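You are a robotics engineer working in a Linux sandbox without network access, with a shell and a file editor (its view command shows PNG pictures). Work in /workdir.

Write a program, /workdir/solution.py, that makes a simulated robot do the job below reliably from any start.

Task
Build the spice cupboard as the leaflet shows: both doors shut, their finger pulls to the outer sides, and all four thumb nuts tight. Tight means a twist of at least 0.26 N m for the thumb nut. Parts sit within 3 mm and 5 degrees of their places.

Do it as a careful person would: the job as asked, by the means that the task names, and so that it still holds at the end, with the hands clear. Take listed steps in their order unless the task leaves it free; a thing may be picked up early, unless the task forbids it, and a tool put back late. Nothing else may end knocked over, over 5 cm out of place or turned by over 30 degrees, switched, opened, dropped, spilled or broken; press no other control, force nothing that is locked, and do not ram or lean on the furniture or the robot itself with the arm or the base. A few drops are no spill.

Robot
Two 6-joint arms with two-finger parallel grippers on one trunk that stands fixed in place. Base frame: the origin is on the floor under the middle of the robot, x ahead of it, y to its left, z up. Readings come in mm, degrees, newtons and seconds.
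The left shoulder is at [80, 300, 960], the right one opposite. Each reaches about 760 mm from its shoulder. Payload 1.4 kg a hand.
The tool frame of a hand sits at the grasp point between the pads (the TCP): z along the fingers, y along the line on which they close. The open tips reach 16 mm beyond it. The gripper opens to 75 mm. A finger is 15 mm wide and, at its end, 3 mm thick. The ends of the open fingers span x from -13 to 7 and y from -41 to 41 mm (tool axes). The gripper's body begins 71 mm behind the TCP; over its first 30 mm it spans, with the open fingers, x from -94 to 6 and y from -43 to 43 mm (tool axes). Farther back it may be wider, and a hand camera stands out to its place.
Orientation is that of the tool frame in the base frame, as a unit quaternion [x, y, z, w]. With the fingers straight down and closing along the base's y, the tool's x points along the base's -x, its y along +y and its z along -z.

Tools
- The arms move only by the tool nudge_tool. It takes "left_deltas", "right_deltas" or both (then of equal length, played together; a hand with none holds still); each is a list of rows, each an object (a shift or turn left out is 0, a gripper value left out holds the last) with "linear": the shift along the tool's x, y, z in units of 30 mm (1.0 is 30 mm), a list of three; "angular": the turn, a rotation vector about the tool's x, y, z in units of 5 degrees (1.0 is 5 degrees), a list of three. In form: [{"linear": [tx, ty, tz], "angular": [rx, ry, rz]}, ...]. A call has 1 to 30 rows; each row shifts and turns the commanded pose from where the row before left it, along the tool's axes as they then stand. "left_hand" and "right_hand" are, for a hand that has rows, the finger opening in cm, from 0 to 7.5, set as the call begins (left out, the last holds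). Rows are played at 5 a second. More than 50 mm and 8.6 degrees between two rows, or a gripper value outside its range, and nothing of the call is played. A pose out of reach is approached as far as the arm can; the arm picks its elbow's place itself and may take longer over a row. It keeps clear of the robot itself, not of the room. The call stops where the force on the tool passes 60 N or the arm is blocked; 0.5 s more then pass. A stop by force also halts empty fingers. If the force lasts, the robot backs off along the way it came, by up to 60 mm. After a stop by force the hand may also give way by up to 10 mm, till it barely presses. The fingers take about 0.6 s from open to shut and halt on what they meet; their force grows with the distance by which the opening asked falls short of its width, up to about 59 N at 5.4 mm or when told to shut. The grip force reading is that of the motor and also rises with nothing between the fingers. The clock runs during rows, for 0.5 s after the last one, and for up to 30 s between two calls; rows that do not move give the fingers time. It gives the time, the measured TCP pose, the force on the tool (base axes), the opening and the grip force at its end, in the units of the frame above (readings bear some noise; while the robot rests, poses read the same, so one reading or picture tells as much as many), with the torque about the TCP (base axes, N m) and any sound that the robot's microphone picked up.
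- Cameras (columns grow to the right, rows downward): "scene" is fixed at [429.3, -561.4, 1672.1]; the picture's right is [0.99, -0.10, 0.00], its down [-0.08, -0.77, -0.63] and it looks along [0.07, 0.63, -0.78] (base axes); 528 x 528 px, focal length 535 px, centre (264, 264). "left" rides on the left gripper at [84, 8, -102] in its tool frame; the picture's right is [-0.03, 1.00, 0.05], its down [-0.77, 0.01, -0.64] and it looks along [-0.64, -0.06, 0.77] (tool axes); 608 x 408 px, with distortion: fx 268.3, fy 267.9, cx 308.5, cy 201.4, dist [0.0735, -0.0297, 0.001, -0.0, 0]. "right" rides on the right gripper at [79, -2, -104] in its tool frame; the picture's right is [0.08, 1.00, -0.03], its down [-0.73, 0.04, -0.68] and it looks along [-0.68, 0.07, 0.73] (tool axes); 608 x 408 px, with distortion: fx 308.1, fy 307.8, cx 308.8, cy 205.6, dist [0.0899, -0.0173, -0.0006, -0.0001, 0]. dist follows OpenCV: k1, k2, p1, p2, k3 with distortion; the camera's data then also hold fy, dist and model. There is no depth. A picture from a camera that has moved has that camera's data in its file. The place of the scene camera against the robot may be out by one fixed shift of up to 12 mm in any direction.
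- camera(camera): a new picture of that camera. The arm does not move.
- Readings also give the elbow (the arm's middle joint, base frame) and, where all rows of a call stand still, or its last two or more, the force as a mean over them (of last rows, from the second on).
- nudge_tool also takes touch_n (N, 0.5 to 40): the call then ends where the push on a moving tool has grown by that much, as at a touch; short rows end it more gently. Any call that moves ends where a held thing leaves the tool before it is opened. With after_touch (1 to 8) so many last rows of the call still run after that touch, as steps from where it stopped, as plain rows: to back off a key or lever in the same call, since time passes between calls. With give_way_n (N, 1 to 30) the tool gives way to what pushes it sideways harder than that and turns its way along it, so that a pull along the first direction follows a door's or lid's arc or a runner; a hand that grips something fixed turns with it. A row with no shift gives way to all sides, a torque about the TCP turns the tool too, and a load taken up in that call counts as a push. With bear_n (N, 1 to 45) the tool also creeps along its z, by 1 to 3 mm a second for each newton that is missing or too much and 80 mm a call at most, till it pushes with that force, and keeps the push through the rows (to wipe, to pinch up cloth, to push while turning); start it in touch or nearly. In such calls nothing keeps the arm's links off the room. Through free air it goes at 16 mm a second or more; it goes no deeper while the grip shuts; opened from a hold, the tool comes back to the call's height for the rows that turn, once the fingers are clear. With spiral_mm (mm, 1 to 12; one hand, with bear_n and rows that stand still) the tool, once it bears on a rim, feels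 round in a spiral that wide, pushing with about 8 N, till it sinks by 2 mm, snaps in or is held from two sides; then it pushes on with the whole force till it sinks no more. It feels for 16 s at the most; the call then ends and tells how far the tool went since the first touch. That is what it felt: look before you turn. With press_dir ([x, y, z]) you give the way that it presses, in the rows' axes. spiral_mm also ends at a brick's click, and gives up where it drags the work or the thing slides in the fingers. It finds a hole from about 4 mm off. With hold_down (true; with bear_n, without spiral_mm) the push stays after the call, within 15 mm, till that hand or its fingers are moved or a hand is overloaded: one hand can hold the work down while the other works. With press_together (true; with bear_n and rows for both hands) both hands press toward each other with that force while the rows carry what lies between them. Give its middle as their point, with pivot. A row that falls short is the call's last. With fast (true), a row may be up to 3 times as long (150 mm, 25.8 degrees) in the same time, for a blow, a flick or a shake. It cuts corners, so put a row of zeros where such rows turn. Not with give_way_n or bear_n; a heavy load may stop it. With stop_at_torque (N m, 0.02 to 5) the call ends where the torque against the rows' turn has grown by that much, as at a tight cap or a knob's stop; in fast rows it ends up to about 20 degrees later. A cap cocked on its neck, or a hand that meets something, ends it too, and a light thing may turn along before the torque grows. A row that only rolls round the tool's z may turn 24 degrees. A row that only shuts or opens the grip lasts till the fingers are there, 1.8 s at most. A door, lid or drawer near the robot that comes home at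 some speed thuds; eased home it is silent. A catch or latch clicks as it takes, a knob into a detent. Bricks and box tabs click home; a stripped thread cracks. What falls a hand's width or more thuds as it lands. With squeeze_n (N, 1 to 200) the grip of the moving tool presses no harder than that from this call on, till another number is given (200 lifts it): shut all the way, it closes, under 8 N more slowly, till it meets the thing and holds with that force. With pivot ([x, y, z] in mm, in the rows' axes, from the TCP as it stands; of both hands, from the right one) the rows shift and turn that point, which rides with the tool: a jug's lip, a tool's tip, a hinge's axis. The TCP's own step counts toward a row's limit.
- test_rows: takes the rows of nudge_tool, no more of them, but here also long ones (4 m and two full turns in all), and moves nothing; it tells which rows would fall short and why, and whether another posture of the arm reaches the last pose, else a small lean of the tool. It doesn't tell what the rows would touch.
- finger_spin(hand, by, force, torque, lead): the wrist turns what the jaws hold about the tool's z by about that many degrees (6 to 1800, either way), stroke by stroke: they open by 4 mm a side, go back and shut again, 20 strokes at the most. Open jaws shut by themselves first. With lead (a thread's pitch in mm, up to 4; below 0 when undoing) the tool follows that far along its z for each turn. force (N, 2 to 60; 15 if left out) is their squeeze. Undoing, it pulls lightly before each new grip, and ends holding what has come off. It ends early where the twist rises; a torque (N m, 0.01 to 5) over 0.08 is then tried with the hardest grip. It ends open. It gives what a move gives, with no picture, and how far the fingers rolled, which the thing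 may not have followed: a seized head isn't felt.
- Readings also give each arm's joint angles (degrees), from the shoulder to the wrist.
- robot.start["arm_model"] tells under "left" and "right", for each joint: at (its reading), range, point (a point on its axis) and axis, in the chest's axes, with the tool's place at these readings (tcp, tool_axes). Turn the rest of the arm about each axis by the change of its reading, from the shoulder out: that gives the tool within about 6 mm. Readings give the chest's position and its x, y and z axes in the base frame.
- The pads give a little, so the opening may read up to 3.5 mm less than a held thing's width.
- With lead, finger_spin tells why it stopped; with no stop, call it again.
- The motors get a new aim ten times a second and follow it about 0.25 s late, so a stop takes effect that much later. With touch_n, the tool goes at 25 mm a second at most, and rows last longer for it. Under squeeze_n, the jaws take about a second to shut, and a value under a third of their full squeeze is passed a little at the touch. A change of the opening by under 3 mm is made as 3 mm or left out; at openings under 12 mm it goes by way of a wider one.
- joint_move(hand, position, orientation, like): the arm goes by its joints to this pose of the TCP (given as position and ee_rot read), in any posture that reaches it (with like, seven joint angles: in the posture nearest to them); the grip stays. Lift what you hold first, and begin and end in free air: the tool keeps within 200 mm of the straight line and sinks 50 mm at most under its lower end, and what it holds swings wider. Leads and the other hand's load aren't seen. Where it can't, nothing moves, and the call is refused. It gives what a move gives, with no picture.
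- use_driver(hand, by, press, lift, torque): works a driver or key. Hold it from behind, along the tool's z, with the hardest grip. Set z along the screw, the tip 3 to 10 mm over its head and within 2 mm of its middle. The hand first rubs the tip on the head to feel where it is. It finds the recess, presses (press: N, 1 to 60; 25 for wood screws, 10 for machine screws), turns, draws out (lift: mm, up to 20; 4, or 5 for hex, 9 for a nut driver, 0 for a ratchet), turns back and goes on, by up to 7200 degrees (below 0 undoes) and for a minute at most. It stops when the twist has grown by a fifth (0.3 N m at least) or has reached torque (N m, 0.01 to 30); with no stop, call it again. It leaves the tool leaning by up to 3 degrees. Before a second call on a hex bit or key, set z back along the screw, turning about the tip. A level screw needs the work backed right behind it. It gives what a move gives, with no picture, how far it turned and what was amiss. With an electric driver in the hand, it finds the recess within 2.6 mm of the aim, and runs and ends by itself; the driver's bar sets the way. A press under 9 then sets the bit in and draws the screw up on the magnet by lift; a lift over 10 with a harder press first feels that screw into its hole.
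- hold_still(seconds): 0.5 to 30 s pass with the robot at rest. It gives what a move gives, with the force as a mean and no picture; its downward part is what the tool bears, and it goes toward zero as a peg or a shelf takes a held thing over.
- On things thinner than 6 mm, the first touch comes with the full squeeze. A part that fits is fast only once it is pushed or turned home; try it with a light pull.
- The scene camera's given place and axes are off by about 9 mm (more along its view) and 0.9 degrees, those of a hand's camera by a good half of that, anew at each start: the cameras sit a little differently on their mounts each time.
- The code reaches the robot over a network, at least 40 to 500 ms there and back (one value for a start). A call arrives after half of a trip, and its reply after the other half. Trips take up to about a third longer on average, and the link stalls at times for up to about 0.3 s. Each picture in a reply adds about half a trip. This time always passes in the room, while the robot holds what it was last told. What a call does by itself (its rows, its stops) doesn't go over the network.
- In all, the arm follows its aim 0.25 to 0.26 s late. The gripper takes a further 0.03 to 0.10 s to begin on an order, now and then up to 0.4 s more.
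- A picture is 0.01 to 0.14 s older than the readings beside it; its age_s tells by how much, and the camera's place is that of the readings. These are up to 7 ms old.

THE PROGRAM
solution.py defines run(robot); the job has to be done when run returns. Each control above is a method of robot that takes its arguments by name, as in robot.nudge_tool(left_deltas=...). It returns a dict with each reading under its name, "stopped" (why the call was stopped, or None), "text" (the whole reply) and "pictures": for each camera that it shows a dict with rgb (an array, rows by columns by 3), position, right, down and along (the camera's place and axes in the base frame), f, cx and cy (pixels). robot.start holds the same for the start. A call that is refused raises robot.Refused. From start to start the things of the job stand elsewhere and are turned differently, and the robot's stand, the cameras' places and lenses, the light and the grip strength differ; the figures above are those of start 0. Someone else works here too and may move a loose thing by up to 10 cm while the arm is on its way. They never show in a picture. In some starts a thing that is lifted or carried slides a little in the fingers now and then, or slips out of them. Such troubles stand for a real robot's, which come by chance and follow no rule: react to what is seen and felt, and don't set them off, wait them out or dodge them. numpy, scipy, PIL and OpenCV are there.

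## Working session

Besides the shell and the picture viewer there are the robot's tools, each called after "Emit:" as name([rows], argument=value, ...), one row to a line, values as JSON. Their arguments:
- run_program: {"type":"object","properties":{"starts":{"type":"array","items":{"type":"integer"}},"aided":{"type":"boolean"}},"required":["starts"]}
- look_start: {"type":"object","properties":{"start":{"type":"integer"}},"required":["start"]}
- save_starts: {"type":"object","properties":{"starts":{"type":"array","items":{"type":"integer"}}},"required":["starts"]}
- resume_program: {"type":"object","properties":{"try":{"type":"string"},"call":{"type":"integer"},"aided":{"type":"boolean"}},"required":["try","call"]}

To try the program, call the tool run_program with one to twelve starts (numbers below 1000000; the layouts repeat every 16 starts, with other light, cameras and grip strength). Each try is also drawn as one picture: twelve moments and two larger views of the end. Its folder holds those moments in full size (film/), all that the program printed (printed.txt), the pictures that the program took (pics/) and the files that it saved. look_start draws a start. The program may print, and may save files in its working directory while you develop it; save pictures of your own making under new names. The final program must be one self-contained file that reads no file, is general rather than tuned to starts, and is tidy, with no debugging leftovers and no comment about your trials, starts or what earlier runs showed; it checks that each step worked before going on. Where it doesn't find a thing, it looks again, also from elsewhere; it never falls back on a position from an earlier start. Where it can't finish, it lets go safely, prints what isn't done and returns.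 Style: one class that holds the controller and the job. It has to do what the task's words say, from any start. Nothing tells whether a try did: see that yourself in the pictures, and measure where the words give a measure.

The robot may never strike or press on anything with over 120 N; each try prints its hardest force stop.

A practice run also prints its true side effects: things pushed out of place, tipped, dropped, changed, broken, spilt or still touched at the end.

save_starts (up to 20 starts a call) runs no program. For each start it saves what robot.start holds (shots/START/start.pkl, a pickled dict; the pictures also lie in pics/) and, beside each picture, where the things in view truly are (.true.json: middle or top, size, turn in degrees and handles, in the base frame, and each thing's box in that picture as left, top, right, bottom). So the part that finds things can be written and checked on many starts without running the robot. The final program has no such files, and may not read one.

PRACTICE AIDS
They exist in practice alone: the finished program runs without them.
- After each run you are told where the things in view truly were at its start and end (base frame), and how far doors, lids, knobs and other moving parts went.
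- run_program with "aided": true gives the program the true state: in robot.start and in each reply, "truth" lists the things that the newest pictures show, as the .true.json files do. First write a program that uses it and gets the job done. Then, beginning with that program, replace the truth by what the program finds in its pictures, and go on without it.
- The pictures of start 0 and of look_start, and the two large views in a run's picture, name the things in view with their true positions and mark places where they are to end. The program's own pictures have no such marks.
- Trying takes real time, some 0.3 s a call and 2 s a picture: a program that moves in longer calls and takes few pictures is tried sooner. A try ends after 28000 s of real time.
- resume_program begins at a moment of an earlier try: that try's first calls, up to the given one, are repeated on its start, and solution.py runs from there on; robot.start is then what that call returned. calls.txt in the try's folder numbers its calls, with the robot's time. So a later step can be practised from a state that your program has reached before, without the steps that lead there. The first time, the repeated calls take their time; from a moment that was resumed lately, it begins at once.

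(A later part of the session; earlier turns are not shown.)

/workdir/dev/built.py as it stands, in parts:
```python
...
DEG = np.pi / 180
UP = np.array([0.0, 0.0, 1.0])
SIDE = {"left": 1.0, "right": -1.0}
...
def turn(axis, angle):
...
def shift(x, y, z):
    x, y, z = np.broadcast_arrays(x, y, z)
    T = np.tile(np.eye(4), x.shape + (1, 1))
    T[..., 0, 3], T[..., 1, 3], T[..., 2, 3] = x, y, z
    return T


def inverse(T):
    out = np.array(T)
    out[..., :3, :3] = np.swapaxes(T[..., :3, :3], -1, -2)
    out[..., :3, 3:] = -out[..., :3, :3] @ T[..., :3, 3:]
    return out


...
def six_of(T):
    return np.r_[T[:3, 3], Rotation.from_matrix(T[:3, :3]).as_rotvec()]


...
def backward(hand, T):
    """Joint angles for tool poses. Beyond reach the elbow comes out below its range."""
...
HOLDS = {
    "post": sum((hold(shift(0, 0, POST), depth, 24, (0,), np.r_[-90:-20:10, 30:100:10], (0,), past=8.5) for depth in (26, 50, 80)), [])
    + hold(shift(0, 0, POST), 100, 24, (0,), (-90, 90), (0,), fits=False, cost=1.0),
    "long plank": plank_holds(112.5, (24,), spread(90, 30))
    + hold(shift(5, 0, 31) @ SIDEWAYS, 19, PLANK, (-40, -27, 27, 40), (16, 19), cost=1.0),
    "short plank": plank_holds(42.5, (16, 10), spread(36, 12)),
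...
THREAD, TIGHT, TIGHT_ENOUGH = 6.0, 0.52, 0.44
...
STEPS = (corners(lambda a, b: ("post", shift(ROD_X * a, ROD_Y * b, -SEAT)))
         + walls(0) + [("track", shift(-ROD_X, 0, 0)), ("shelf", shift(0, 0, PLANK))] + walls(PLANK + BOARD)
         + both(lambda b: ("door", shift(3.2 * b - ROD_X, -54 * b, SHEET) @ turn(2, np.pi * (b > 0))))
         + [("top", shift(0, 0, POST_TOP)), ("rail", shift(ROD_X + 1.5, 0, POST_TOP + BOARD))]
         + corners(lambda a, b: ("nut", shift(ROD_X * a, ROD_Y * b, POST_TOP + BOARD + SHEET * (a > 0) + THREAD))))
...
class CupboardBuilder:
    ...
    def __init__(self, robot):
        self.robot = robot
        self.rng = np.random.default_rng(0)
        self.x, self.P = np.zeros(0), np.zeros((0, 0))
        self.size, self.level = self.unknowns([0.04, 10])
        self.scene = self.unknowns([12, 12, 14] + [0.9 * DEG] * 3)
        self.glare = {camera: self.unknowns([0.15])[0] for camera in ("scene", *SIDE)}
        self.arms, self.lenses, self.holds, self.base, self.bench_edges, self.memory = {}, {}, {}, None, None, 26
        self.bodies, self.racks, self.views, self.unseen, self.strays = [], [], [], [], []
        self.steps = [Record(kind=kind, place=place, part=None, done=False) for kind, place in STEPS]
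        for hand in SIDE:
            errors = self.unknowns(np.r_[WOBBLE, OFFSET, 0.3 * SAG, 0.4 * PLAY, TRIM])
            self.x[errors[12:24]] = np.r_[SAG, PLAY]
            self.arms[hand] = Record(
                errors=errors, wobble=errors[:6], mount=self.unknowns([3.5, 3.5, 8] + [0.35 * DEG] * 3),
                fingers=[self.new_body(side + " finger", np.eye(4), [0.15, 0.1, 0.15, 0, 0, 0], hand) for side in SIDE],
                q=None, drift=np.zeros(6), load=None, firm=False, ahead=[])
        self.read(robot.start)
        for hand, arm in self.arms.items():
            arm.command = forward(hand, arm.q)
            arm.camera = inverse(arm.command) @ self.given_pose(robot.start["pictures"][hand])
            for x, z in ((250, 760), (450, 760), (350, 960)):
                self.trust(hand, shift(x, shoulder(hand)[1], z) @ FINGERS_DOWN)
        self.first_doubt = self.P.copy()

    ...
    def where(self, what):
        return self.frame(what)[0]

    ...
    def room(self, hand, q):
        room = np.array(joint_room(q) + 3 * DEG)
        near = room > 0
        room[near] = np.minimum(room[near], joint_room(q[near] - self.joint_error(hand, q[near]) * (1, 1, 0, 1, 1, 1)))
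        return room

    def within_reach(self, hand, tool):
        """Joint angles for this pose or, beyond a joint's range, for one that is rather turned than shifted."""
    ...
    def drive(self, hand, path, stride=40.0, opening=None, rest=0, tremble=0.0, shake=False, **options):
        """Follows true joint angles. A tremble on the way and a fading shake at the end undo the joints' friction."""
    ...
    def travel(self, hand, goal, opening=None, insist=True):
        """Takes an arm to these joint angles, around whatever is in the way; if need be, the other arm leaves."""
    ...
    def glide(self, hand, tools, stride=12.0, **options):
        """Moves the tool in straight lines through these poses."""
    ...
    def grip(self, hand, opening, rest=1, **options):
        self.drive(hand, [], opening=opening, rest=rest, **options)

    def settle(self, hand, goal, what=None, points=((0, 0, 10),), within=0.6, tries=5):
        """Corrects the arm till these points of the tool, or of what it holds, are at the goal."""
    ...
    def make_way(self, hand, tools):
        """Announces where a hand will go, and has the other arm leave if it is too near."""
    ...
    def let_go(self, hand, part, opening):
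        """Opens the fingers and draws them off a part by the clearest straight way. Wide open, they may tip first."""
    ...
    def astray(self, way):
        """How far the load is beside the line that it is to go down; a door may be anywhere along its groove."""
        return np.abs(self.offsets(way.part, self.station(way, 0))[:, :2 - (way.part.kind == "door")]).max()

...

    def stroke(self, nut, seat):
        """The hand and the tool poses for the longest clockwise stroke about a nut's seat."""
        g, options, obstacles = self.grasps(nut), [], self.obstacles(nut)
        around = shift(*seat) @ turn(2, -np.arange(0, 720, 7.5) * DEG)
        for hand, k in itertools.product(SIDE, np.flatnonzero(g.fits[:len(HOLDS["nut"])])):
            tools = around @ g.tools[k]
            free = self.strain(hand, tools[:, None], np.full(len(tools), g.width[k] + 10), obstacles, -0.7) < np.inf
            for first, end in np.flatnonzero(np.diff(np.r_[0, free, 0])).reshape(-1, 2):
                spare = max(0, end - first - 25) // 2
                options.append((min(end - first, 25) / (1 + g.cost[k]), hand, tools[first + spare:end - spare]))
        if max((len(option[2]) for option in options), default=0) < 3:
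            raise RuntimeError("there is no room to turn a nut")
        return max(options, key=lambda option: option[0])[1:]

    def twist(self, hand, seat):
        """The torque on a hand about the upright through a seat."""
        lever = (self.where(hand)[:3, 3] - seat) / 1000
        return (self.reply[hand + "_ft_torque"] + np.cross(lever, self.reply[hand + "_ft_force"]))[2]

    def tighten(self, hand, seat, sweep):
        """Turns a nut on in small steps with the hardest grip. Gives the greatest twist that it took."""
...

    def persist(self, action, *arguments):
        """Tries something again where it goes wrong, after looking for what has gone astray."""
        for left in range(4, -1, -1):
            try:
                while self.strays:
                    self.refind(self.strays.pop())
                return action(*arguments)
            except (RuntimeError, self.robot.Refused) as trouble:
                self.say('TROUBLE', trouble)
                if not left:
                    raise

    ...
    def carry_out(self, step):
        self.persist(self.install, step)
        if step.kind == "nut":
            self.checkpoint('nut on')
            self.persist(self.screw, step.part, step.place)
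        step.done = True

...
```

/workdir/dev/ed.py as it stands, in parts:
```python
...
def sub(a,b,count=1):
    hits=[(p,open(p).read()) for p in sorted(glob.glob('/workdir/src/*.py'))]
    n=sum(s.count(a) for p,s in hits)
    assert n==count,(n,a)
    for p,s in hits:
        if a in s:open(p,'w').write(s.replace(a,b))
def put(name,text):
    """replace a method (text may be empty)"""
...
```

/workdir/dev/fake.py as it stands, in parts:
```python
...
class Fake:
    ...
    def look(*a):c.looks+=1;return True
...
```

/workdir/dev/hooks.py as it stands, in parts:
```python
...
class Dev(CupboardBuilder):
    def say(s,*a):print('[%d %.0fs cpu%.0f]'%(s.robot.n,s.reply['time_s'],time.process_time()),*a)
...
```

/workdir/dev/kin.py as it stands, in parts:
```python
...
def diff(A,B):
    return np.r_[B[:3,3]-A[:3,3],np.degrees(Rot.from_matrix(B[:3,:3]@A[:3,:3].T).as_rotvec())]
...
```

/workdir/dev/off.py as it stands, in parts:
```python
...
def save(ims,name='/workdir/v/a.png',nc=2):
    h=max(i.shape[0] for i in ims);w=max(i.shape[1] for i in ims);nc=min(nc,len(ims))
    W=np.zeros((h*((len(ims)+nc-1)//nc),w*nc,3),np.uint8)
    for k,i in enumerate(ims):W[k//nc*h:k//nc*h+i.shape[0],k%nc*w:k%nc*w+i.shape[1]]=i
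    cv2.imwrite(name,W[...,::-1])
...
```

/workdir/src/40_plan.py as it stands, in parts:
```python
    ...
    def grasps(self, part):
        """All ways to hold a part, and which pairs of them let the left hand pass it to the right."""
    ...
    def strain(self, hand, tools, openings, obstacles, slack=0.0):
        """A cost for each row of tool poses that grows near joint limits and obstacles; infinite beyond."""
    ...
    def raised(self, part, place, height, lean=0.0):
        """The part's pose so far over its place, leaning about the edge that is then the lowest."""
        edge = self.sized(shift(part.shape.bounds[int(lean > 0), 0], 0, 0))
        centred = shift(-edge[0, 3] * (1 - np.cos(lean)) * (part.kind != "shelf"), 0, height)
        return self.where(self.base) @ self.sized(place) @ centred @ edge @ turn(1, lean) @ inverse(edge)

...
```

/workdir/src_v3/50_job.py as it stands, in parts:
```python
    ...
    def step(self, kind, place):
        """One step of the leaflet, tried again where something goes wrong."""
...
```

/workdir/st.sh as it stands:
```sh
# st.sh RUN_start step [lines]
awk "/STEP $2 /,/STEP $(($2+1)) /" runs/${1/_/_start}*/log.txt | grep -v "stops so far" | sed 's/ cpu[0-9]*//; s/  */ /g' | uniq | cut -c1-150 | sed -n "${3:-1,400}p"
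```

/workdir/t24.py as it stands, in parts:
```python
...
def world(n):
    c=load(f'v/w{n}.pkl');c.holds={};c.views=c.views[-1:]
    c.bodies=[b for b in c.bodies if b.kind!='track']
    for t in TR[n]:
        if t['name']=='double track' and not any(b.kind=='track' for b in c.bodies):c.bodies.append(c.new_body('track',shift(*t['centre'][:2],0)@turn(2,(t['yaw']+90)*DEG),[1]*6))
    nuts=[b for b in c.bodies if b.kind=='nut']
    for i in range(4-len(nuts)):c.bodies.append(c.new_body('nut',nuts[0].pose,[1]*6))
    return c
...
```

```bash
cd /workdir && cat > e1.py <<'EOF'
import sys;sys.path.insert(0,'dev')
from ed import *
sub("part=None, done=False)","part=None, turns=0.0, done=False)")
put('stroke','''
    def stroke(self, nut, seat):
        """The hand and the tool poses for the longest clockwise stroke about a nut's seat, with the elbow well bent."""
        g, options, obstacles = self.grasps(nut), [], self.obstacles(nut)
        around = shift(*seat) @ turn(2, -np.arange(0, 720, 7.5) * DEG)
        for hand, k in itertools.product(SIDE, np.flatnonzero(g.fits[:len(HOLDS["nut"])])):
            tools = around @ g.tools[k]
            free = self.strain(hand, tools[:, None], np.full(len(tools), g.width[k] + 10), obstacles, -0.7) < np.inf
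            for bent, worth in ((50, 1.0), (40, 0.6), (0, 0.3)):
                steady = free & (backward(hand, tools)[:, 2] > bent * DEG)
                for first, end in np.flatnonzero(np.diff(np.r_[0, steady, 0])).reshape(-1, 2):
                    spare = max(0, end - first - 25) // 2
                    options.append((worth * min(end - first - 2, 23) / (1 + g.cost[k]), hand, tools[first + spare:end - spare]))
        best = max(options, key=lambda option: option[0], default=(0,))
        if best[0] <= 0:
            raise RuntimeError("there is no room to turn a nut")
        return best[1:]
''')
put('screw','''
    def screw(self, step):
        """Runs a nut down stroke by stroke with a light grip, and tightens it."""
        nut, seated = step.part, shift(0, 0, -THREAD) @ step.place
        seat = self.raised(nut, seated, 0)[:3, 3]
        self.seat(nut, shift(0, 0, max(0, THREAD - step.turns)) @ seated)
        hand, tools = self.stroke(nut, seat + 1.5 * UP)
        width, sweep = self.grasps(nut).width[0], 7.5 * (len(tools) - 1)
        self.say('SCREW', hand, sweep, np.arccos(-tools[0][2, 2]) / DEG)
        self.make_way(hand, np.r_[tools[::3], tools[-1:], tools[:1] @ shift(0, 0, -50)])
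        self.travel(hand, self.within_reach(hand, tools[0] @ shift(0, 0, -45)), width + 10)
        for back in (32, 19):
            self.look(hand, nut)
            self.settle(hand, shift(0, 0, 3) @ tools[0] @ shift(0, 0, -back), within=1.5, tries=3)
        limit, twists_met = max(THREAD + 5, step.turns + 2), []
        while step.turns < limit and self.settle(hand, tools[0], within=2.4, tries=3) < 3.5:
            self.grip(hand, 0, squeeze_n=12)
            if self.arms[hand].opening < width - 6:
                break
            free = self.drive(hand, backward(hand, shift(0, 0, -2) @ tools)) and self.twist(hand, seat) < 0.15
            step.turns += sweep / 360
            self.say('STROKE', self.arms[hand].opening, self.reply[hand + "_ft_torque"], self.reply[hand + "_ft_force"], six_of(inverse(tools[-1]) @ self.where(hand)) / [1, 1, 1, DEG, DEG, DEG])
            self.grip(hand, width + 10)
            self.drive(hand, backward(hand, np.r_[shift(0, 0, 7) @ tools[::-1], tools[:1]]))
            if step.turns > THREAD + (0.8 if free else -0.8) and self.settle(hand, tools[0], within=1.2, tries=3) < 3.5:
                twists_met.append(self.tighten(hand, seat, sweep))
                self.say('NOTE tight %.1f %.2f' % (step.turns, twists_met[-1]))
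                if max(twists_met) > (TIGHT if len(twists_met) < 3 else TIGHT_ENOUGH):
                    self.seat(nut, seated)
                    return self.let_go(hand, nut, width + 10)
                self.grip(hand, width + 10)
                self.glide(hand, shift(0, 0, 5) @ tools[:1])
        self.let_go(hand, nut, width + 10)
        raise RuntimeError("a nut does not get tight")
''')
sub('''    def persist(self, action, *arguments):
        """Tries something again where it goes wrong, after looking for what has gone astray."""
        for left in range(4, -1, -1):''','''    def persist(self, action, step):
        """Tries something again where it goes wrong, after looking for what has gone astray."""
        for left in range(7, -1, -1):''')
sub("return action(*arguments)","return action(step)")
sub("self.persist(self.screw, step.part, step.place)","self.persist(self.screw, step)")
EOF
grep -n "persist\|\.screw" src/*.py dev/*.py; grep -n "def raised" -A6 src/40_plan.py; cp -r src src_v7; python e1.py; cat > t70.py <<'EOF'
import sys;sys.path.insert(0,'dev')
from fake import *
from t24 import world
for n in map(int,sys.argv[1:]):
    c=world(n);out=[]
    for i,(kind,place) in enumerate(STEPS):
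        part=[b for b in c.bodies if b.kind==kind and not b.placed][0];c.seat(part,place)
        if kind=='nut':
            seat=c.raised(part,shift(0,0,-THREAD)@place,0)[:3,3];hand,tools=c.stroke(part,seat+1.5*UP);q=backward(hand,tools)
            qq=backward(hand,shift(0,0,7)@tools)
            out.append('%s sw%.0f t%.0f e%.0f/%.0f room %.0f/%.0f'%(hand[0],7.5*(len(tools)-1),np.arccos(-tools[0][2,2])/DEG,q[:,2].min()/DEG,qq[:,2].min()/DEG,c.room(hand,q).min()/DEG,c.room(hand,qq).min()/DEG))
    print(n,' | '.join(out))
EOF
cat build.py | head -40; sh par.sh t70.py
```

```text
src/50_job.py:456:    def persist(self, action, *arguments):
src/50_job.py:474:        self.persist(self.install, step)
src/50_job.py:477:            self.persist(self.screw, step.part, step.place)
dev/built.py:2157:    def persist(self, action, *arguments):
dev/built.py:2175:        self.persist(self.install, step)
dev/built.py:2178:            self.persist(self.screw, step.part, step.place)
dev/hooks.py:46:            def persistent_id(_,o):return IDS.get(id(o))
dev/hooks.py:55:        def persistent_load(_,k):return SHAPES.get(k) or SHAPES["leaflet 100"]
dev/replay.py:5:        def persistent_load(_,k):return k
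61:    def raised(self, part, place, height, lean=0.0):
62-        """The part's pose so far over its place, leaning about the edge that is then the lowest."""
63-        edge = self.sized(shift(part.shape.bounds[int(lean > 0), 0], 0, 0))
64-        centred = shift(-edge[0, 3] * (1 - np.cos(lean)) * (part.kind != "shelf"), 0, height)
65-        return self.where(self.base) @ self.sized(place) @ centred @ edge @ turn(1, lean) @ inverse(edge)
66-
67-    def placings(self, hand, part, place, tools, widths, slack=0.0):
"""build.py dev|final [out]: one self-contained file from src/"""
import sys,glob,ast,re
src=''.join(open(f).read() for f in sorted(glob.glob('/workdir/src/*.py')))
mode=sys.argv[1];out=sys.argv[2] if len(sys.argv)>2 else '/workdir/solution.py'
if mode=='final':
    drop=set()
    for n in ast.walk(ast.parse(src)):
        if isinstance(n,ast.Expr) and isinstance(n.value,ast.Call) and isinstance(n.value.func,ast.Attribute) and n.value.func.attr in('say','checkpoint','report','note','note_ladder','note_way'):
            drop|=set(range(n.lineno-1,n.end_lineno))
    src=''.join(l for i,l in enumerate(src.splitlines(True)) if i not in drop)
    src=re.sub(r'\n{4,}','\n\n\n',src);src=re.sub(r'\n{3,}(    )',r'\n\n\1',src)
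    tree=ast.parse(src)
    loads={n.id for n in ast.walk(tree) if isinstance(n,ast.Name) and isinstance(n.ctx,ast.Load)}|{n.attr for n in ast.walk(tree) if isinstance(n,ast.Attribute) and isinstance(n.ctx,ast.Load)}
    for n in ast.walk(tree):
        if isinstance(n,ast.FunctionDef):
            if n.name not in loads|{'run','__init__'}:print('unused function',n.name)
            own={m.id for m in ast.walk(n) if isinstance(m,ast.Name) and isinstance(m.ctx,ast.Load)}
            for m in ast.walk(n):
                name=m.id if isinstance(m,ast.Name) and isinstance(m.ctx,ast.Store) else m.arg if isinstance(m,ast.arg) else '_'
                if name not in own|{'_'}:print('unused local',n.name,name)
        elif isinstance(n,ast.Name) and n.id not in loads|{'_'}:print('unused name',n.id)
        elif isinstance(n,ast.Attribute) and n.attr not in loads:print('unused attribute',n.attr)
        elif isinstance(n,ast.alias) and (n.asname or n.name) not in loads:print('unused import',n.name)
    L=src.splitlines();print(len(L),'lines; over 120:',sum(len(l)>120 for l in L),'longest',max(map(len,L)))
else:
    h=open('/workdir/dev/hooks.py').read();h=h[h.index('import traceback'):]
    h=[l for l in open('/workdir/dev/off.py') if l.startswith('KIND')][0]+h
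    j=open('/workdir/dev/harness_full.py').read();j=j[j.index('def job'):]
    src="import os;os.environ.setdefault('OPENBLAS_NUM_THREADS','1')\n"+src+'\nimport glob,pickle,time,sys\ncv2.setNumThreads(1)\nnp.set_printoptions(precision=2,suppress=True,linewidth=200)\n'+h+j
    import builtins
    t=ast.parse(src);known=set(dir(builtins))|{getattr(n,'id',None) for n in ast.walk(t) if isinstance(getattr(n,'ctx',0),ast.Store)}|{getattr(n,'asname',None) or getattr(n,'name',None) or getattr(n,'arg',None) for n in ast.walk(t)}
    print('undefined',{n.id for n in ast.walk(t) if isinstance(n,ast.Name)}-known)
open(out,'w').write(src)
0 l sw82 t40 e52/50 room 23/21 | r sw60 t80 e57/57 room 28/28 | l sw150 t20 e52/49 room 8/6 | r sw90 t60 e59/58 room 29/29
1 l sw82 t40 e56/54 room 27/25 | r sw112 t40 e51/49 room 22/20 | l sw188 t10 e62/60 room 3/2 | r sw188 t10 e64/62 room 10/8
2 l sw120 t40 e52/50 room 20/18 | r sw68 t50 e54/52 room 25/23 | l sw180 t10 e69/67 room 8/6 | r sw120 t40 e53/51 room 19/17
3 l sw120 t40 e56/54 room 22/20 | r sw105 t50 e54/53 room 25/24 | l sw188 t10 e69/67 room 8/7 | r sw150 t20 e50/48 room 3/1
4 l sw98 t60 e54/53 room 24/24 | r sw98 t50 e52/51 room 23/22 | l sw135 t40 e50/48 room 10/8 | r sw158 t40 e51/49 room 6/4
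5 l sw180 t10 e56/54 room 5/4 | l sw82 t40 e58/56 room 29/27 | l sw188 t0 e81/80 room 16/14 | l sw150 t20 e51/48 room 8/6
6 l sw75 t50 e51/49 room 22/20 | r sw68 t50 e51/49 room 22/20 | l sw158 t30 e51/48 room 2/-0 | r sw135 t40 e55/53 room 14/13
7 l sw68 t60 e52/50 room 23/21 | r sw82 t50 e50/48 room 21/19 | l sw135 t50 e54/52 room 16/14 | r sw142 t30 e53/51 room 14/12
8 l sw82 t50 e61/60 room 32/31 | r sw128 t40 e53/51 room 21/19 | l sw150 t30 e53/51 room 14/12 | r sw188 t10 e65/64 room 9/8
9 l sw150 t30 e51/49 room 11/9 | r sw98 t40 e51/49 room 22/20 | l sw188 t0 e65/63 room 12/11 | r sw180 t10 e51/49 room 2/1
10 l sw75 t50 e53/51 room 24/22 | r sw105 t40 e52/50 room 23/21 | l sw135 t30 e52/50 room 13/11 | r sw188 t10 e61/59 room 3/1
11 l sw135 t40 e56/54 room 16/14 | r sw82 t60 e54/52 room 25/23 | l sw180 t0 e66/64 room 8/7 | l sw135 t40 e50/48 room 13/11
12 l sw180 t10 e60/58 room 2/0 | l sw90 t40 e55/54 room 26/25 | l sw188 t0 e83/81 room 13/11 | l sw150 t20 e50/48 room 2/-0
13 l sw150 t30 e54/53 room 5/4 | r sw82 t40 e52/50 room 23/21 | l sw188 t0 e67/66 room 7/6 | r sw150 t20 e52/50 room 9/8
14 l sw158 t20 e55/53 room 2/1 | l sw98 t40 e57/55 room 25/23 | l sw188 t0 e78/77 room 11/9 | l sw180 t10 e59/57 room 1/-0
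15 l sw142 t30 e54/52 room 13/11 | r sw75 t40 e51/49 room 22/20 | l sw188 t0 e71/69 room 12/11 | r sw158 t20 e50/48 room 8/6
```

```bash
cd /workdir && sh st.sh 022_113 2 | cut -c1-135 | head -60
```

```text
[121 276s] STEP 2 post
[121 276s] PLAN post right 1.497195570555609 61 0.0
[123 280s] WIDER 0.61 0.70
[123 280s] look right post 0.97/223 0.61/2775 0.57/1024
[125 288s] settle [-36.8 8.3 23.7] [-0.6 -1.1 -2.1] -> 1.05
[126 288s] WIDER 0.61 0.65
[126 288s] look right post 1.00/223 0.61/2490 0.46/1355
[128 295s] settle [-26. 6.2 17.2] [-0.4 1.5 0.4] -> 0.73
[129 295s] look right post 1.00/223 0.68/2914 0.43/1550X
[131 299s] TROUBLE the post has moved away
[134 306s] look right 0.78/207 0.74/5354
[136 308s] look right 0.95/207 0.76/3392
[138 310s] look right 0.92/207 0.71/4783
[138 310s] WIDER 0.64 0.71
[138 310s] WIDER 0.64 0.69
[138 310s] PLAN post right 1.4942895806785457 61 0.0
[140 314s] look right post 0.97/223 0.70/2952 0.65/1118
[142 321s] settle [-32.5 8.4 16.7] [0.3 1.4 1.4] -> 0.66
[143 321s] look right post 0.97/223 0.66/2643 0.50/1103
[144 326s] settle [-28. 7.3 15.5] -> 0.61
[145 326s] WIDER 0.65 0.62
[145 326s] look right post 1.00/223 0.65/2879 0.38/1254X
[147 330s] TROUBLE the post has moved away
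[149 333s] look right 0.62/206 0.88/2175
[151 334s] look right 0.72/206 0.85/2606
[153 337s] look right 0.58/206 0.92/2368
[153 337s] PLAN post right 1.5228715803312305 61 0.0
[155 342s] look right post 0.99/223 0.66/2481 0.66/1041
[157 349s] settle [-32.5 6.9 24.8] [-0.3 -0.5 -2.5] -> 1.44
[158 349s] look right post 1.00/223 0.68/2646 0.54/1103
[159 354s] settle [-28.2 7.2 15.8] -> 0.59
[160 354s] look right post 1.00/223 0.75/2942 0.46/1244X
[162 358s] TROUBLE the post has moved away
[164 360s] look right 0.82/206 0.72/5246
[166 362s] look right 0.86/206 0.80/3031
[168 364s] look right 0.81/206 0.81/4849
[168 364s] PLAN post right 1.4966948617391296 61 0.0
[170 368s] look right post 1.00/223 0.68/2970 0.64/1058
[171 372s] settle [-33.3 9.5 20. ] -> 1.22
[172 372s] look right post 1.00/223 0.69/2696 0.42/1066X
[174 376s] TROUBLE the post has moved away
[176 379s] look right 0.74/206 0.88/2515
[178 381s] look right 0.89/206 0.79/2595
[180 384s] look right 0.54/206 0.86/2437
[180 384s] PLAN post right 1.515338422564098 61 0.0
[182 388s] look right post 1.00/223 0.69/2532 0.62/875
[184 395s] settle [-28.9 6.7 22.9] [-2.5 0.5 -2.3] -> 0.80
[185 395s] look right post 1.00/223 0.74/2630 0.59/1366
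[188 406s] settle [-26.8 6.7 15.9] [ 1.1 -1. 0.9] [-1.6 0.4 -1.2] -> 0.91
[189 406s] look right post 1.00/223 0.69/2929 0.59/1256
[191 413s] settle [0.7 0.7 0.6] [-1.4 0.2 -1.8] -> 0.79
[192 414s] gripped 24.3 25.21527973069496 [-0.22 0. 0.08 -0. -0. -0. ]
[193 416s] WAY right 0.09290050799971397 0.0 0.0 3.014471416996307
[195 421s] look right 0.84/725
[197 424s] look left post 1.00/199 0.86/5371 0.80/850
[197 424s] watch [1.32 2.88 0.52] [0.38 0.26 0.14] moved [ 0.12 -0.82 -0.28]
[199 432s] settle [ 2.7 -3.3 22.4] [-1.6 0. -5. ] -> 1.67
[200 435s] settle [-0. 1.2 5.4] -> 2.18
[201 435s] look right 0.87/770
[203 437s] look left post 0.94/199 0.86/5429 * 0.66/659
```

```bash
cd /workdir && python sv.py 022_113 129 160 && cp v/a.png v/b.png && python sv.py raw 022_113 129 160 && python -c "
from PIL import Image
a,b=Image.open('v/a.png'),Image.open('v/b.png');print(a.size,b.size)
c=Image.new('RGB',(max(a.width,b.width),a.height+b.height));c.paste(a,(0,0));c.paste(b,(0,a.height));c.save('v/c.png')"; cat src/20_vision.py
```

```text
(1216, 408) (1216, 408)
    # ------------------------------------------------------------ seeing

    @staticmethod
    def given_pose(picture):
        T = shift(*picture["position"])
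        T[:3, :3] = Rotation.from_matrix(np.c_[picture["right"], picture["down"], picture["along"]]).as_matrix()
        return T

    def prepare(self, camera, picture):
        """A picture with its lens data and, for each direction, the distance to the nearest edge."""
        rgb = np.asarray(picture["rgb"], np.float32)
        smooth = cv2.GaussianBlur(rgb, (0, 0), 0.9)
        gx, gy = cv2.Sobel(smooth, -1, 1, 0, scale=1 / 8), cv2.Sobel(smooth, -1, 0, 1, scale=1 / 8)
        best = (gx ** 2 + gy ** 2).argmax(-1)[..., None]
        gx, gy = np.take_along_axis(gx, best, -1)[..., 0], np.take_along_axis(gy, best, -1)[..., 0]
        grain = max(0.5, float(np.percentile(np.hypot(gx, gy)[::3, ::3], 40)))
        found = cv2.Canny((gx * 64).astype(np.int16), (gy * 64).astype(np.int16),
                          64 * (1 + 1.5 * grain), 64 * (2 + 2.5 * grain), L2gradient=True) > 0
        angle = np.arctan2(gx[found], -gy[found])
        distance = np.empty((DIRECTIONS,) + found.shape, np.float32)
        for k in range(DIRECTIONS):
            free = np.ones(found.shape, np.uint8)
            free[found] = np.abs(np.sin(angle - k * np.pi / DIRECTIONS)) > np.sin(19 * DEG)
            distance[k] = cv2.distanceTransform(free, cv2.DIST_L2, 3)
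        red, green, blue = np.moveaxis(smooth + 8, -1, 0)
        colours = {"blue": (blue > 1.35 * red) & (blue > 1.1 * green),
                   "pink": (red > 1.25 * green) & (blue > 0.9 * green) & (red > blue),
                   "dark": red < 0.6 * cv2.blur(red, (61, 61))}
        return Record(camera=camera, given=self.given_pose(picture), rgb=rgb.astype(np.uint8), grain=grain, colours=colours,
                      distance=(np.minimum(distance, 25) * 10).astype(np.uint8),
                      focal=np.array([picture["f"], picture.get("fy", picture["f"])]),
                      centre=np.array([picture["cx"], picture["cy"]]) - 0.5,
                      lens=np.array(picture.get("dist", np.zeros(5))), pose=None, arms=self.postures())

    def camera_frame(self, view):
        if view.pose is not None:
            T, J = self.frame("bench")
            return T @ view.pose, J
        if view.camera == "scene":
            T, J, index = view.given, np.zeros((6, len(self.x))), self.scene
        else:
            T, J = self.hand_frame(view.camera, view.arms[view.camera][0])
            T, index = T @ self.arms[view.camera].camera, self.arms[view.camera].mount
        T = T @ motion(self.x[index])
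        J[:, index] = twists(T)
        return T, J

    @staticmethod
    def project(view, pose, points, border=3):
        """Pixels of world points, and which of them fall inside the picture."""
        c = (points - pose[:3, 3]) @ pose[:3, :3]
        depth = np.maximum(c[..., 2], 1.0)
        x, y = c[..., 0] / depth, c[..., 1] / depth
        r2 = np.minimum(x * x + y * y, 2.5)
        k1, k2, p1, p2, k3 = view.lens
        gain = 1 + r2 * (k1 + r2 * (k2 + r2 * k3)) + 2 * (p1 * y + p2 * x)
        pixels = np.stack([x * gain + p2 * r2, y * gain + p1 * r2], -1) * view.focal + view.centre
        high, wide = view.rgb.shape[:2]
        u, v = pixels[..., 0], pixels[..., 1]
        inside = (depth > 15) & (r2 < 2.5) & (np.minimum(u, v) > border)
        return pixels, inside & (u < wide - 1 - border) & (v < high - 1 - border)

    @staticmethod
    def hidden(eye, points, solids):
        """Which points lie behind any of the convex solids."""
        out = np.zeros(len(points), bool)
        points = np.c_[points, np.ones(len(points))].astype(np.float32)
        for planes, a in zip(solids.astype(np.float32), (solids @ np.r_[eye, 1]).astype(np.float32)):
            facing = a > 0
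            if facing.any():
                behind = np.flatnonzero((planes[facing] @ points.T).max(0) < 0)
                if len(behind):
                    b = planes @ points[behind].T
                    t = a[:, None] / (a[:, None] - b + 1e-9)
                    leaves = np.where(b[~facing] > 0, t[~facing], 1).min(0)
                    out[behind[t[facing].max(0) < leaves]] = True
        return out

    def screens(self, view):
        """All that can hide something in this view."""
        solids = [self.solids(body) + (0, 0, 0, 0.25) for body in self.bodies + self.racks]
        for hand, (q, opening, _) in view.arms.items():
            planes = np.array([b[0] for b in self.arm_blocks(hand, q + self.joint_error(hand, q), opening)])
            solids.append(planes[:4] - (0, 0, 0, 0.5) if hand == view.camera else planes - (0, 0, 0, 1.5))
        return np.concatenate(solids)

    def edge_points(self, body, rows, eye):
        """World middles and directions of some of a body's edge pieces."""
        T, size = self.where(body), self.size_of(body)
        points, along = carry(T, rows[:, :3] * size), rows[:, 3:6] @ T[:3, :3].T
        return points + unit(np.cross(along, points - eye)) * rows[:, 7:] * size, along

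    def visible(self, view, bodies):
        """For each body that shows, which of its edge pieces do; not those that are seen along a face."""
        pose = self.camera_frame(view)[0]
        eye = pose[:3, 3]
        points = np.concatenate([self.edge_points(body, body.shape.edges, eye)[0] for body in bodies])
        counts = [len(body.shape.edges) for body in bodies]
        radius = np.abs(np.concatenate([body.shape.edges[:, 7:] for body in bodies]))
        probes = points + unit(eye - points) * 3 * radius.clip(0, 3)
        seen = self.project(view, pose, points)[1]
        test = seen & np.repeat([len(body.shape.solids) > 0 for body in bodies], counts)
        if test.any():
            seen[test] = ~self.hidden(eye, probes[test], self.screens(view))
        shown = []
        for body, first, count in zip(bodies, np.cumsum([0] + counts), counts):
            which = np.flatnonzero(seen[first:first + count])
            if len(which) and body.kind in SLABS:
                for side in (GRAZING, -GRAZING):
                    aside = self.where(body)[:3, 0] * side * np.linalg.norm(probes[first] - eye)
                    which = which[~self.hidden(eye + aside, probes[first + which], self.solids(body) + (0, 0, 0, 0.05))]
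            shown += [(body, which)] * (len(which) >= 4)
        return shown

    def outline(self, view, shown):
        """Where the shown edge pieces should be in the picture, and how the unknowns move them."""
        pose, camera_twists = self.camera_frame(view)
        columns = []
        for number, (body, which) in enumerate(shown):
            rows = body.shape.edges[which]
            T, J = self.frame(body)
            points, along = self.edge_points(body, rows, pose[:3, 3])
            probed = self.project(view, pose, points[:, None] + np.r_[np.zeros((1, 3)), 0.1 * np.eye(3)])[0]
            G = np.swapaxes(probed[:, 1:] - probed[:, :1], 1, 2) * 10
            A = (np.concatenate([G, np.cross(points[:, None], G)], -1).reshape(-1, 6) @ (J - camera_twists))
            if view.pose is None:
                A[:, self.size] = (G @ (rows[:, :3] @ T[:3, :3].T)[..., None]).ravel() * body.shape.scaled
            span = (G @ along[..., None])[..., 0] * rows[:, 6:7]
            noise = np.hypot(0.3, 0.25 * np.linalg.norm(G[:, 0], axis=1) * body.shape.scaled)
            columns.append((probed[:, 0], span, noise, A.reshape(len(rows), 2, -1), body.shape.labels[which] + 1000 * number))
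        pixels, span, noise, A, label = (np.concatenate(c) for c in zip(*columns))
        length = 2 * np.linalg.norm(span, axis=1)
        return Record(view=view, pixels=pixels, span=span, normal=unit(span)[:, ::-1] * (-1, 1), A=A, length=length,
                      noise=noise, share=length / (12 + np.bincount(label, length)[label] / 4))

    @staticmethod
    def direction_bins(span):
        return np.round(np.arctan2(span[..., 1], span[..., 0]) * DIRECTIONS / np.pi).astype(int) % DIRECTIONS

    def search(self, outlines):
        """Within what the filter allows, the change of the unknowns that lays the outlines on edges."""
        share, A, pixels, span = (np.concatenate([getattr(e, name) for e in outlines])
                                  for name in ("share", "A", "pixels", "span"))
        pick = np.sort(self.rng.choice(len(share), min(len(share), 220), replace=False, p=share / share.sum()))
        ends = np.searchsorted(pick, np.cumsum([0] + [len(e.length) for e in outlines]))
        A = A[pick].reshape(-1, len(self.x))
        used = np.flatnonzero(np.abs(A).max(0) > 1e-9)
        values, vectors = np.linalg.eigh(self.P[np.ix_(used, used)])
        U, S, _ = np.linalg.svd(A[:, used] @ (vectors * np.sqrt(values.clip(0))), full_matrices=False)
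        reach = S / np.sqrt(len(pick))
        n = min(6, int((reach > 0.3).sum()))
        if reach[0] < 0.7:
            return np.zeros(len(self.x))
        modes, reach = (U[:, :n] * S[:n]).T.astype(np.float32), reach[:n]
        bins = self.direction_bins(span[pick])
        weight = np.maximum(share[pick], share.sum() / 220 * (len(share) > 220)).astype(np.float32)
        rest = (pixels[pick] + 0.5).astype(np.float32)

        def score(z, tolerance):
            at = ((z.astype(np.float32) @ modes).reshape(len(z), -1, 2) + rest).astype(np.int32)
            near = np.maximum(0, 1 - np.arange(256, dtype=np.float32) / (10 * tolerance))
            total = 0
            for e, a, b in zip(outlines, ends, ends[1:]):
                high, wide = e.view.rgb.shape[:2]
                cells = (bins[a:b] * high + at[:, a:b, 1].clip(0, high - 1)) * wide + at[:, a:b, 0].clip(0, wide - 1)
                total = total + near[e.view.distance.ravel()[cells]] @ weight[a:b]
            return total / weight.sum() - 0.003 * (z ** 2).sum(1)

        count = int(np.clip(np.prod(1 + reach / 1.5) * 60, 150, 6000))
        z = np.r_[np.zeros((1, n)), self.rng.normal(0, 1.4, (count, n))]
        tolerance = np.clip(reach[0] / 2.5, 2.0, 9.0)
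        for keep in (24, 16, 10, 6, 4, 3, 2, 1)[0 if reach[0] > 4 else 3:]:
            ranked = z[np.argsort(-score(z, tolerance))[:400]]
            best = []
            while len(ranked) and len(best) < keep:
                best.append(ranked[0])
                ranked = ranked[np.linalg.norm((ranked - ranked[0]) * reach, axis=1) > tolerance]
            step = np.minimum(0.35 * tolerance / reach, 0.7)
            z = np.r_[best, np.repeat(best, 100, 0) + self.rng.normal(0, 1, (100 * len(best), n)) * step
                      * self.rng.uniform(0.2, 1, (100 * len(best), 1))]
            tolerance = max(2.0, tolerance * 0.72)
        z = z[score(z, tolerance).argmax()]
        return self.P @ (A.T @ (U[:, :n] @ (z / S[:n])))

    @staticmethod
    def measure(view, edges, window):
        """Across each edge piece: how far the picture's edge lies, how clear it is, and its bright side."""
        steps = np.arange(-5, 5.01, 0.5)
        at = (edges.pixels[:, None, None] + edges.normal[:, None, None] * steps[:, None, None]
              + edges.span[:, None, None] * np.linspace(-0.75, 0.75, 5)[:, None])
        at = at.reshape(len(at), -1, 2).astype(np.float32)
        profile = cv2.remap(view.rgb.astype(np.float32), at, None, cv2.INTER_CUBIC, borderMode=cv2.BORDER_REPLICATE)
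        profile = profile.reshape(len(at), len(steps), 5, 3).mean(2)
        slope = (profile[:, 3:] - profile[:, :-3]) / 1.5
        steps = steps[3:] - 0.75
        strength = np.sqrt((slope ** 2).mean(-1))
        left, middle, right = strength[:, :-2], strength[:, 1:-1], strength[:, 2:]
        peak = (middle >= left) & (middle > right) & (middle > 1.2 + 1.2 * view.grain)
        peak &= middle > 0.2 * strength.max(1, keepdims=True)
        merit = peak * np.sqrt(middle) * np.exp(-0.5 * (steps[1:-1] / window) ** 2)
        k = (np.arange(len(at)), merit.argmax(1))
        offset = steps[1:-1][k[1]] + 0.25 * (right[k] - left[k]) / np.maximum(2 * middle[k] - left[k] - right[k], 1e-6)
        clarity = peak[k] * middle[k] / (middle[k] + 3 + 2 * view.grain)
        return np.where(peak[k], offset, 9.0), clarity, np.tanh(slope[:, 1:-1][k].mean(-1) / 25)

    def narrowed(self, H, weight):
        """The Kalman gain of these measurements, as a function, and the doubt that they leave."""
        used = np.flatnonzero(np.abs(H).max(0) > 1e-9)
        H = H[:, used]
        information = H.T @ (H * weight[:, None])
        K = self.P[:, used] @ np.linalg.inv(np.eye(len(used)) + information @ self.P[np.ix_(used, used)])
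        P = self.P - K @ information @ self.P[used]
        return lambda offset: K @ (H.T @ (weight * offset)), (P + P.T) / 2

    def refine(self, sights, start):
        """An iterated Kalman update from this first guess; nothing is committed."""
        prior = self.x
        self.x = prior + start
        for window in (1.8, 1.2, 0.9, 0.8):
            outlines = [self.outline(*sight) for sight in sights]
            for e in outlines:
                offset, clarity, bright = self.measure(e.view, e, window)
                glare = self.glare[e.view.camera]
                e.H = (e.normal[:, None] @ e.A)[:, 0]
                e.H[:, glare] = -bright * (e.view.pose is None)
                e.offset = offset + bright * self.x[glare]
                e.weight = e.share * clarity * np.maximum(0, 1 - (e.offset / (2 * window)) ** 2) ** 2 / e.noise ** 2
            H, offset, weight, length, share = (np.concatenate([getattr(e, name) for e in outlines])
                                                for name in ("H", "offset", "weight", "length", "share"))
            gain, P = self.narrowed(H, weight)
            self.x = prior + gain(offset + H @ (self.x - prior))
        x, self.x = self.x, prior
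        met = np.abs(offset) < 0.8
        return Record(x=x, P=P, outlines=outlines, extent=length.sum(), quality=length @ met / length.sum(), support=share @ (met - 0.4))

    def match(self, views, bodies):
        """Fits these bodies together to the pictures."""
        prior, start = self.x, np.zeros(len(self.x))
        for first in (True, False):
            self.x = prior + start
            sights = [(view, shown) for view in views if (shown := self.visible(view, bodies))]
            self.x = prior
            if not sights:
                return Record(quality=0.0, extent=0.0, support=0.0)
            if first:
                start = self.search([self.outline(*sight) for sight in sights])
            if not start.any():
                break
        return self.refine(sights, start)
```

View /workdir/v/c.png

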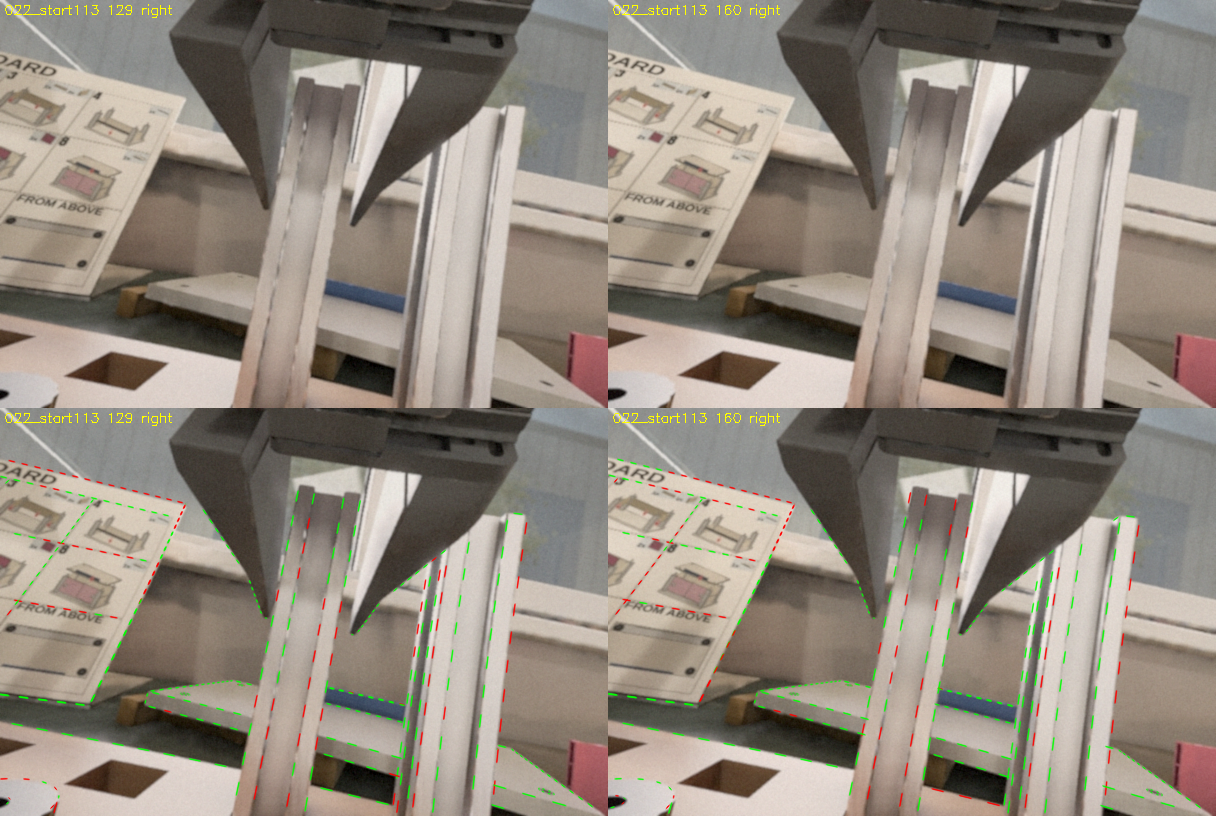

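```bash
cd /workdir && sed -n 1,110p src/25_find.py; cat dev/replay.py
```

```text
    # ------------------------------------------------------------ finding

    def fixed(self, views):
        """Earlier views, each with its camera held where it was found to be."""
        return [Record(**{**vars(view), "pose": view.place}) for view in views]

    def level_map(self, views, grid, height, tolerance, colour=None):
        """For a level plane over the bench: how well the views agree on an edge (in each direction) or a colour."""
        bench = self.where("bench")
        points = carry(bench, np.dstack([*grid, np.full(grid[0].shape, height)]).reshape(-1, 3))
        points = points.reshape(grid[0].shape + (3,))
        angles = np.arange(DIRECTIONS) * np.pi / DIRECTIONS
        total = np.zeros((1 if colour else DIRECTIONS,) + grid[0].shape, np.float32)
        count = np.full(grid[0].shape, 0.7, np.float32)
        for view in views:
            pose = self.camera_frame(view)[0]
            coarse = points[2::4, 2::4]
            middle, seen = self.project(view, pose, coarse)
            seen[seen] = ~self.hidden(pose[:3, 3], coarse[seen], self.screens(view))
            slopes = np.stack([self.project(view, pose, coarse + bench[:3, k])[0] - middle for k in (0, 1)], -2)
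            bins = self.direction_bins(np.c_[np.cos(angles), np.sin(angles)] @ slopes)
            i, j = np.nonzero(seen.repeat(4, 0).repeat(4, 1))
            pixels, inside = self.project(view, pose, points[i, j])
            i, j, (u, v) = i[inside], j[inside], (pixels[inside] + 0.5).astype(int).T
            weight = np.minimum(1, np.abs(np.linalg.det(slopes)) * 5).astype(np.float32)[i // 4, j // 4]
            if colour:
                value = view.colours[colour][v, u]
            else:
                near = np.maximum(0, 1 - view.distance * np.float32(0.1 / tolerance))
                chance = np.array([cv2.blur(n[::4, ::4], (9, 9)) for n in near])
                k = bins[i // 4, j // 4].T
                value = near[k, v, u] - 0.7 * chance[k, v // 4, u // 4]
            total[:, i, j] += value * weight
            count[i, j] += weight
        return total / count

    def guesses(self, kind, views, rest, area, yaws, tolerance=3.0):
        """Likely poses of a part that rests so on the bench, by its level edges and its colour; the best first."""
        form = SHAPES[kind]
        size = self.scale ** form.scaled
        points, along = carry(rest, form.edges[:, :3] * size), form.edges[:, 3:6] @ rest[:3, :3].T
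        solids = form.solids * (1, 1, 1, size) @ inverse(rest) + (0, 0, 0, 0.25)
        upper = (np.abs(along[:, 2]) < 0.2) & (np.bincount(form.labels, np.abs(along[:, 2]))[form.labels] < 3)
        for eye in corners(lambda a, b: np.array([700 * a, 700 * b, 2000])):
            upper &= ~self.hidden(eye, points, solids)
        reach = np.cumsum(form.edges[:, 6] * upper)
        n = int(np.clip(reach[-1] / 6, 24, 100))
        chosen = np.searchsorted(reach, (np.arange(n) + 0.5) / n * reach[-1])
        pieces = [(points[k], np.arctan2(along[k, 1], along[k, 0]), None) for k in chosen]
        if form.colour:
            name, end = form.colour
            spots = np.linspace(end, np.multiply(end, (1, -1, 1)), 10)
            pieces += [(point, 0, name) for point in carry(rest, spots * size)]
        pad = 2 + int(np.linalg.norm(points[:, :2], axis=1).max() / CELL)
        inner = (np.diff(area, axis=0)[0] / CELL).astype(int)
        grid = (np.indices((inner + 2 * pad + 4) // 4 * 4) - pad) * CELL + area[0][:, None, None]
        maps, found = {}, []
        for yaw in yaws:
            score = np.zeros(inner, np.float32)
            for point, angle, colour in pieces:
                key = round(point[2] / 5), colour
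                if key not in maps:
                    maps[key] = self.level_map(views, grid, point[2], tolerance, colour)
                i, j = np.round(turn(2, yaw)[:2, :2] @ point[:2] / CELL).astype(int) + pad
                layer = maps[key][round((angle + yaw) * DIRECTIONS / np.pi) % len(maps[key])]
                score += layer[i:i + inner[0], j:j + inner[1]]
            peaks = (score == cv2.dilate(score, np.ones((7, 7)))) & (score > max(0.07 * n, 0.5 * score.max()))
            found += [(score[i, j] / n, *(area[0] + CELL * np.array([i, j])), yaw) for i, j in np.argwhere(peaks)]
        return [(score, shift(x, y, 0) @ turn(2, yaw) @ rest) for score, x, y, yaw in sorted(found, reverse=True)[:400]]

    def erase(self, views, bodies):
        """Takes the edges that these bodies account for out of the views."""
        for view in views:
            shown = self.visible(view, bodies)
            if shown:
                e = self.outline(view, shown)
                view.distance = view.distance.copy()
                for middle, span, k in zip(e.pixels, e.span, self.direction_bins(e.span)):
                    ends = np.round([middle - span, middle + span]).astype(int).tolist()
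                    for layer in range(k - 2, k + 3):
                        cv2.line(view.distance[layer % DIRECTIONS], *ends, 60, 4)

    def overlaps(self, body, pose):
        """Whether the body would lie inside another one."""
        out = body.shape.edges[:, :3] - body.shape.middle
        points = carry(self.where("bench") @ pose, (body.shape.middle + out - out.clip(-5, 5)) * self.size_of(body))
        others = [self.solids(other) for other in self.bodies + self.racks if other is not body]
        return bool(others) and (depth_in(np.concatenate(others), points) > 1.0).mean() > 0.03

    def locate(self, body, views, guesses, spreads, tries=5):
        """Fits the body from each of the best distinct guesses; gives the fits, the best first."""
        fold = SYMMETRY.get(body.kind, 1) % 24
        tried, fits = [], []
        for score, guess in guesses:
            if any(np.linalg.norm(guess[:3, 3] - T[:3, 3]) < 0.15 * body.shape.radius + 5
                   and np.cos(fold * (heading(guess @ inverse(T)))) > 0.8 for T in tried) or self.overlaps(body, guess):
                continue
            tried.append(guess)
            self.attach(body, "bench", guess, spreads)
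            fit = self.match(views, [body])
            fit.merit, fit.guess = fit.quality * fit.extent / (fit.extent + 40) + 0.3 * score, guess
            fits += [fit] if fit.extent else []
            if len(tried) == tries:
                break
        return sorted(fits, key=lambda f: -f.merit)

    def take_in(self, kind, views, guesses, spreads, tries=4):
        """Adds a thing to what is known, if the views, each by itself, bear out one of the guesses."""
        body = self.new_body(kind, np.eye(4), spreads)
        self.bodies.append(body)
from hooks import *
import json,io
def raw(f):
    class U(pickle.Unpickler):
        def persistent_load(_,k):return k
    return U(io.BytesIO(zlib.decompress(open(f,'rb').read()))).load()
def pic(f):return dict(json.load(open(f[:-3]+'json')),rgb=cv2.imread(f)[...,::-1])
def shots(run):
    for f in sorted(glob.glob(f'/workdir/runs/{run}/s*.pkl')):
        d=raw(f);v=d['views'][-1];G=v.given;yield d['n'],d['reply'],v.camera,dict(rgb=cv2.imdecode(v.rgb,1),f=v.focal[0],fy=v.focal[1],cx=v.centre[0]+.5,cy=v.centre[1]+.5,dist=v.lens,position=G[:3,3],right=G[:3,0],down=G[:3,1],along=G[:3,2]),d['truth']
def resurvey(run,quiet=True):
    S=shots(run);st=dict(raw(f'/workdir/runs/{run}/s0001.pkl')['reply'],pictures={h:pic(f'/workdir/runs/{run}/pics/000_{h}.png') for h in SIDE})
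    R=Record(start=st,Refused=KeyError);c=Dev(Link(R));c.dump=lambda *a:0
    if quiet:c.say=lambda *a:0
    def look(cam=None,focus=None):
        n,r,cam,p,t=next(S);c.read(r);R.camera=lambda camera:dict(pictures={cam:p},truth=t);c.robot.n=n-1;return Dev.look(c,cam,focus)
    c.look=look;c.travel=c.park=lambda *a:0;c.look_over=lambda h,*a,**k:look();c.survey();return c
def plain(c):
    for k in('look','travel','park','look_over','say','dump'):vars(c).pop(k,None)
    return c
```

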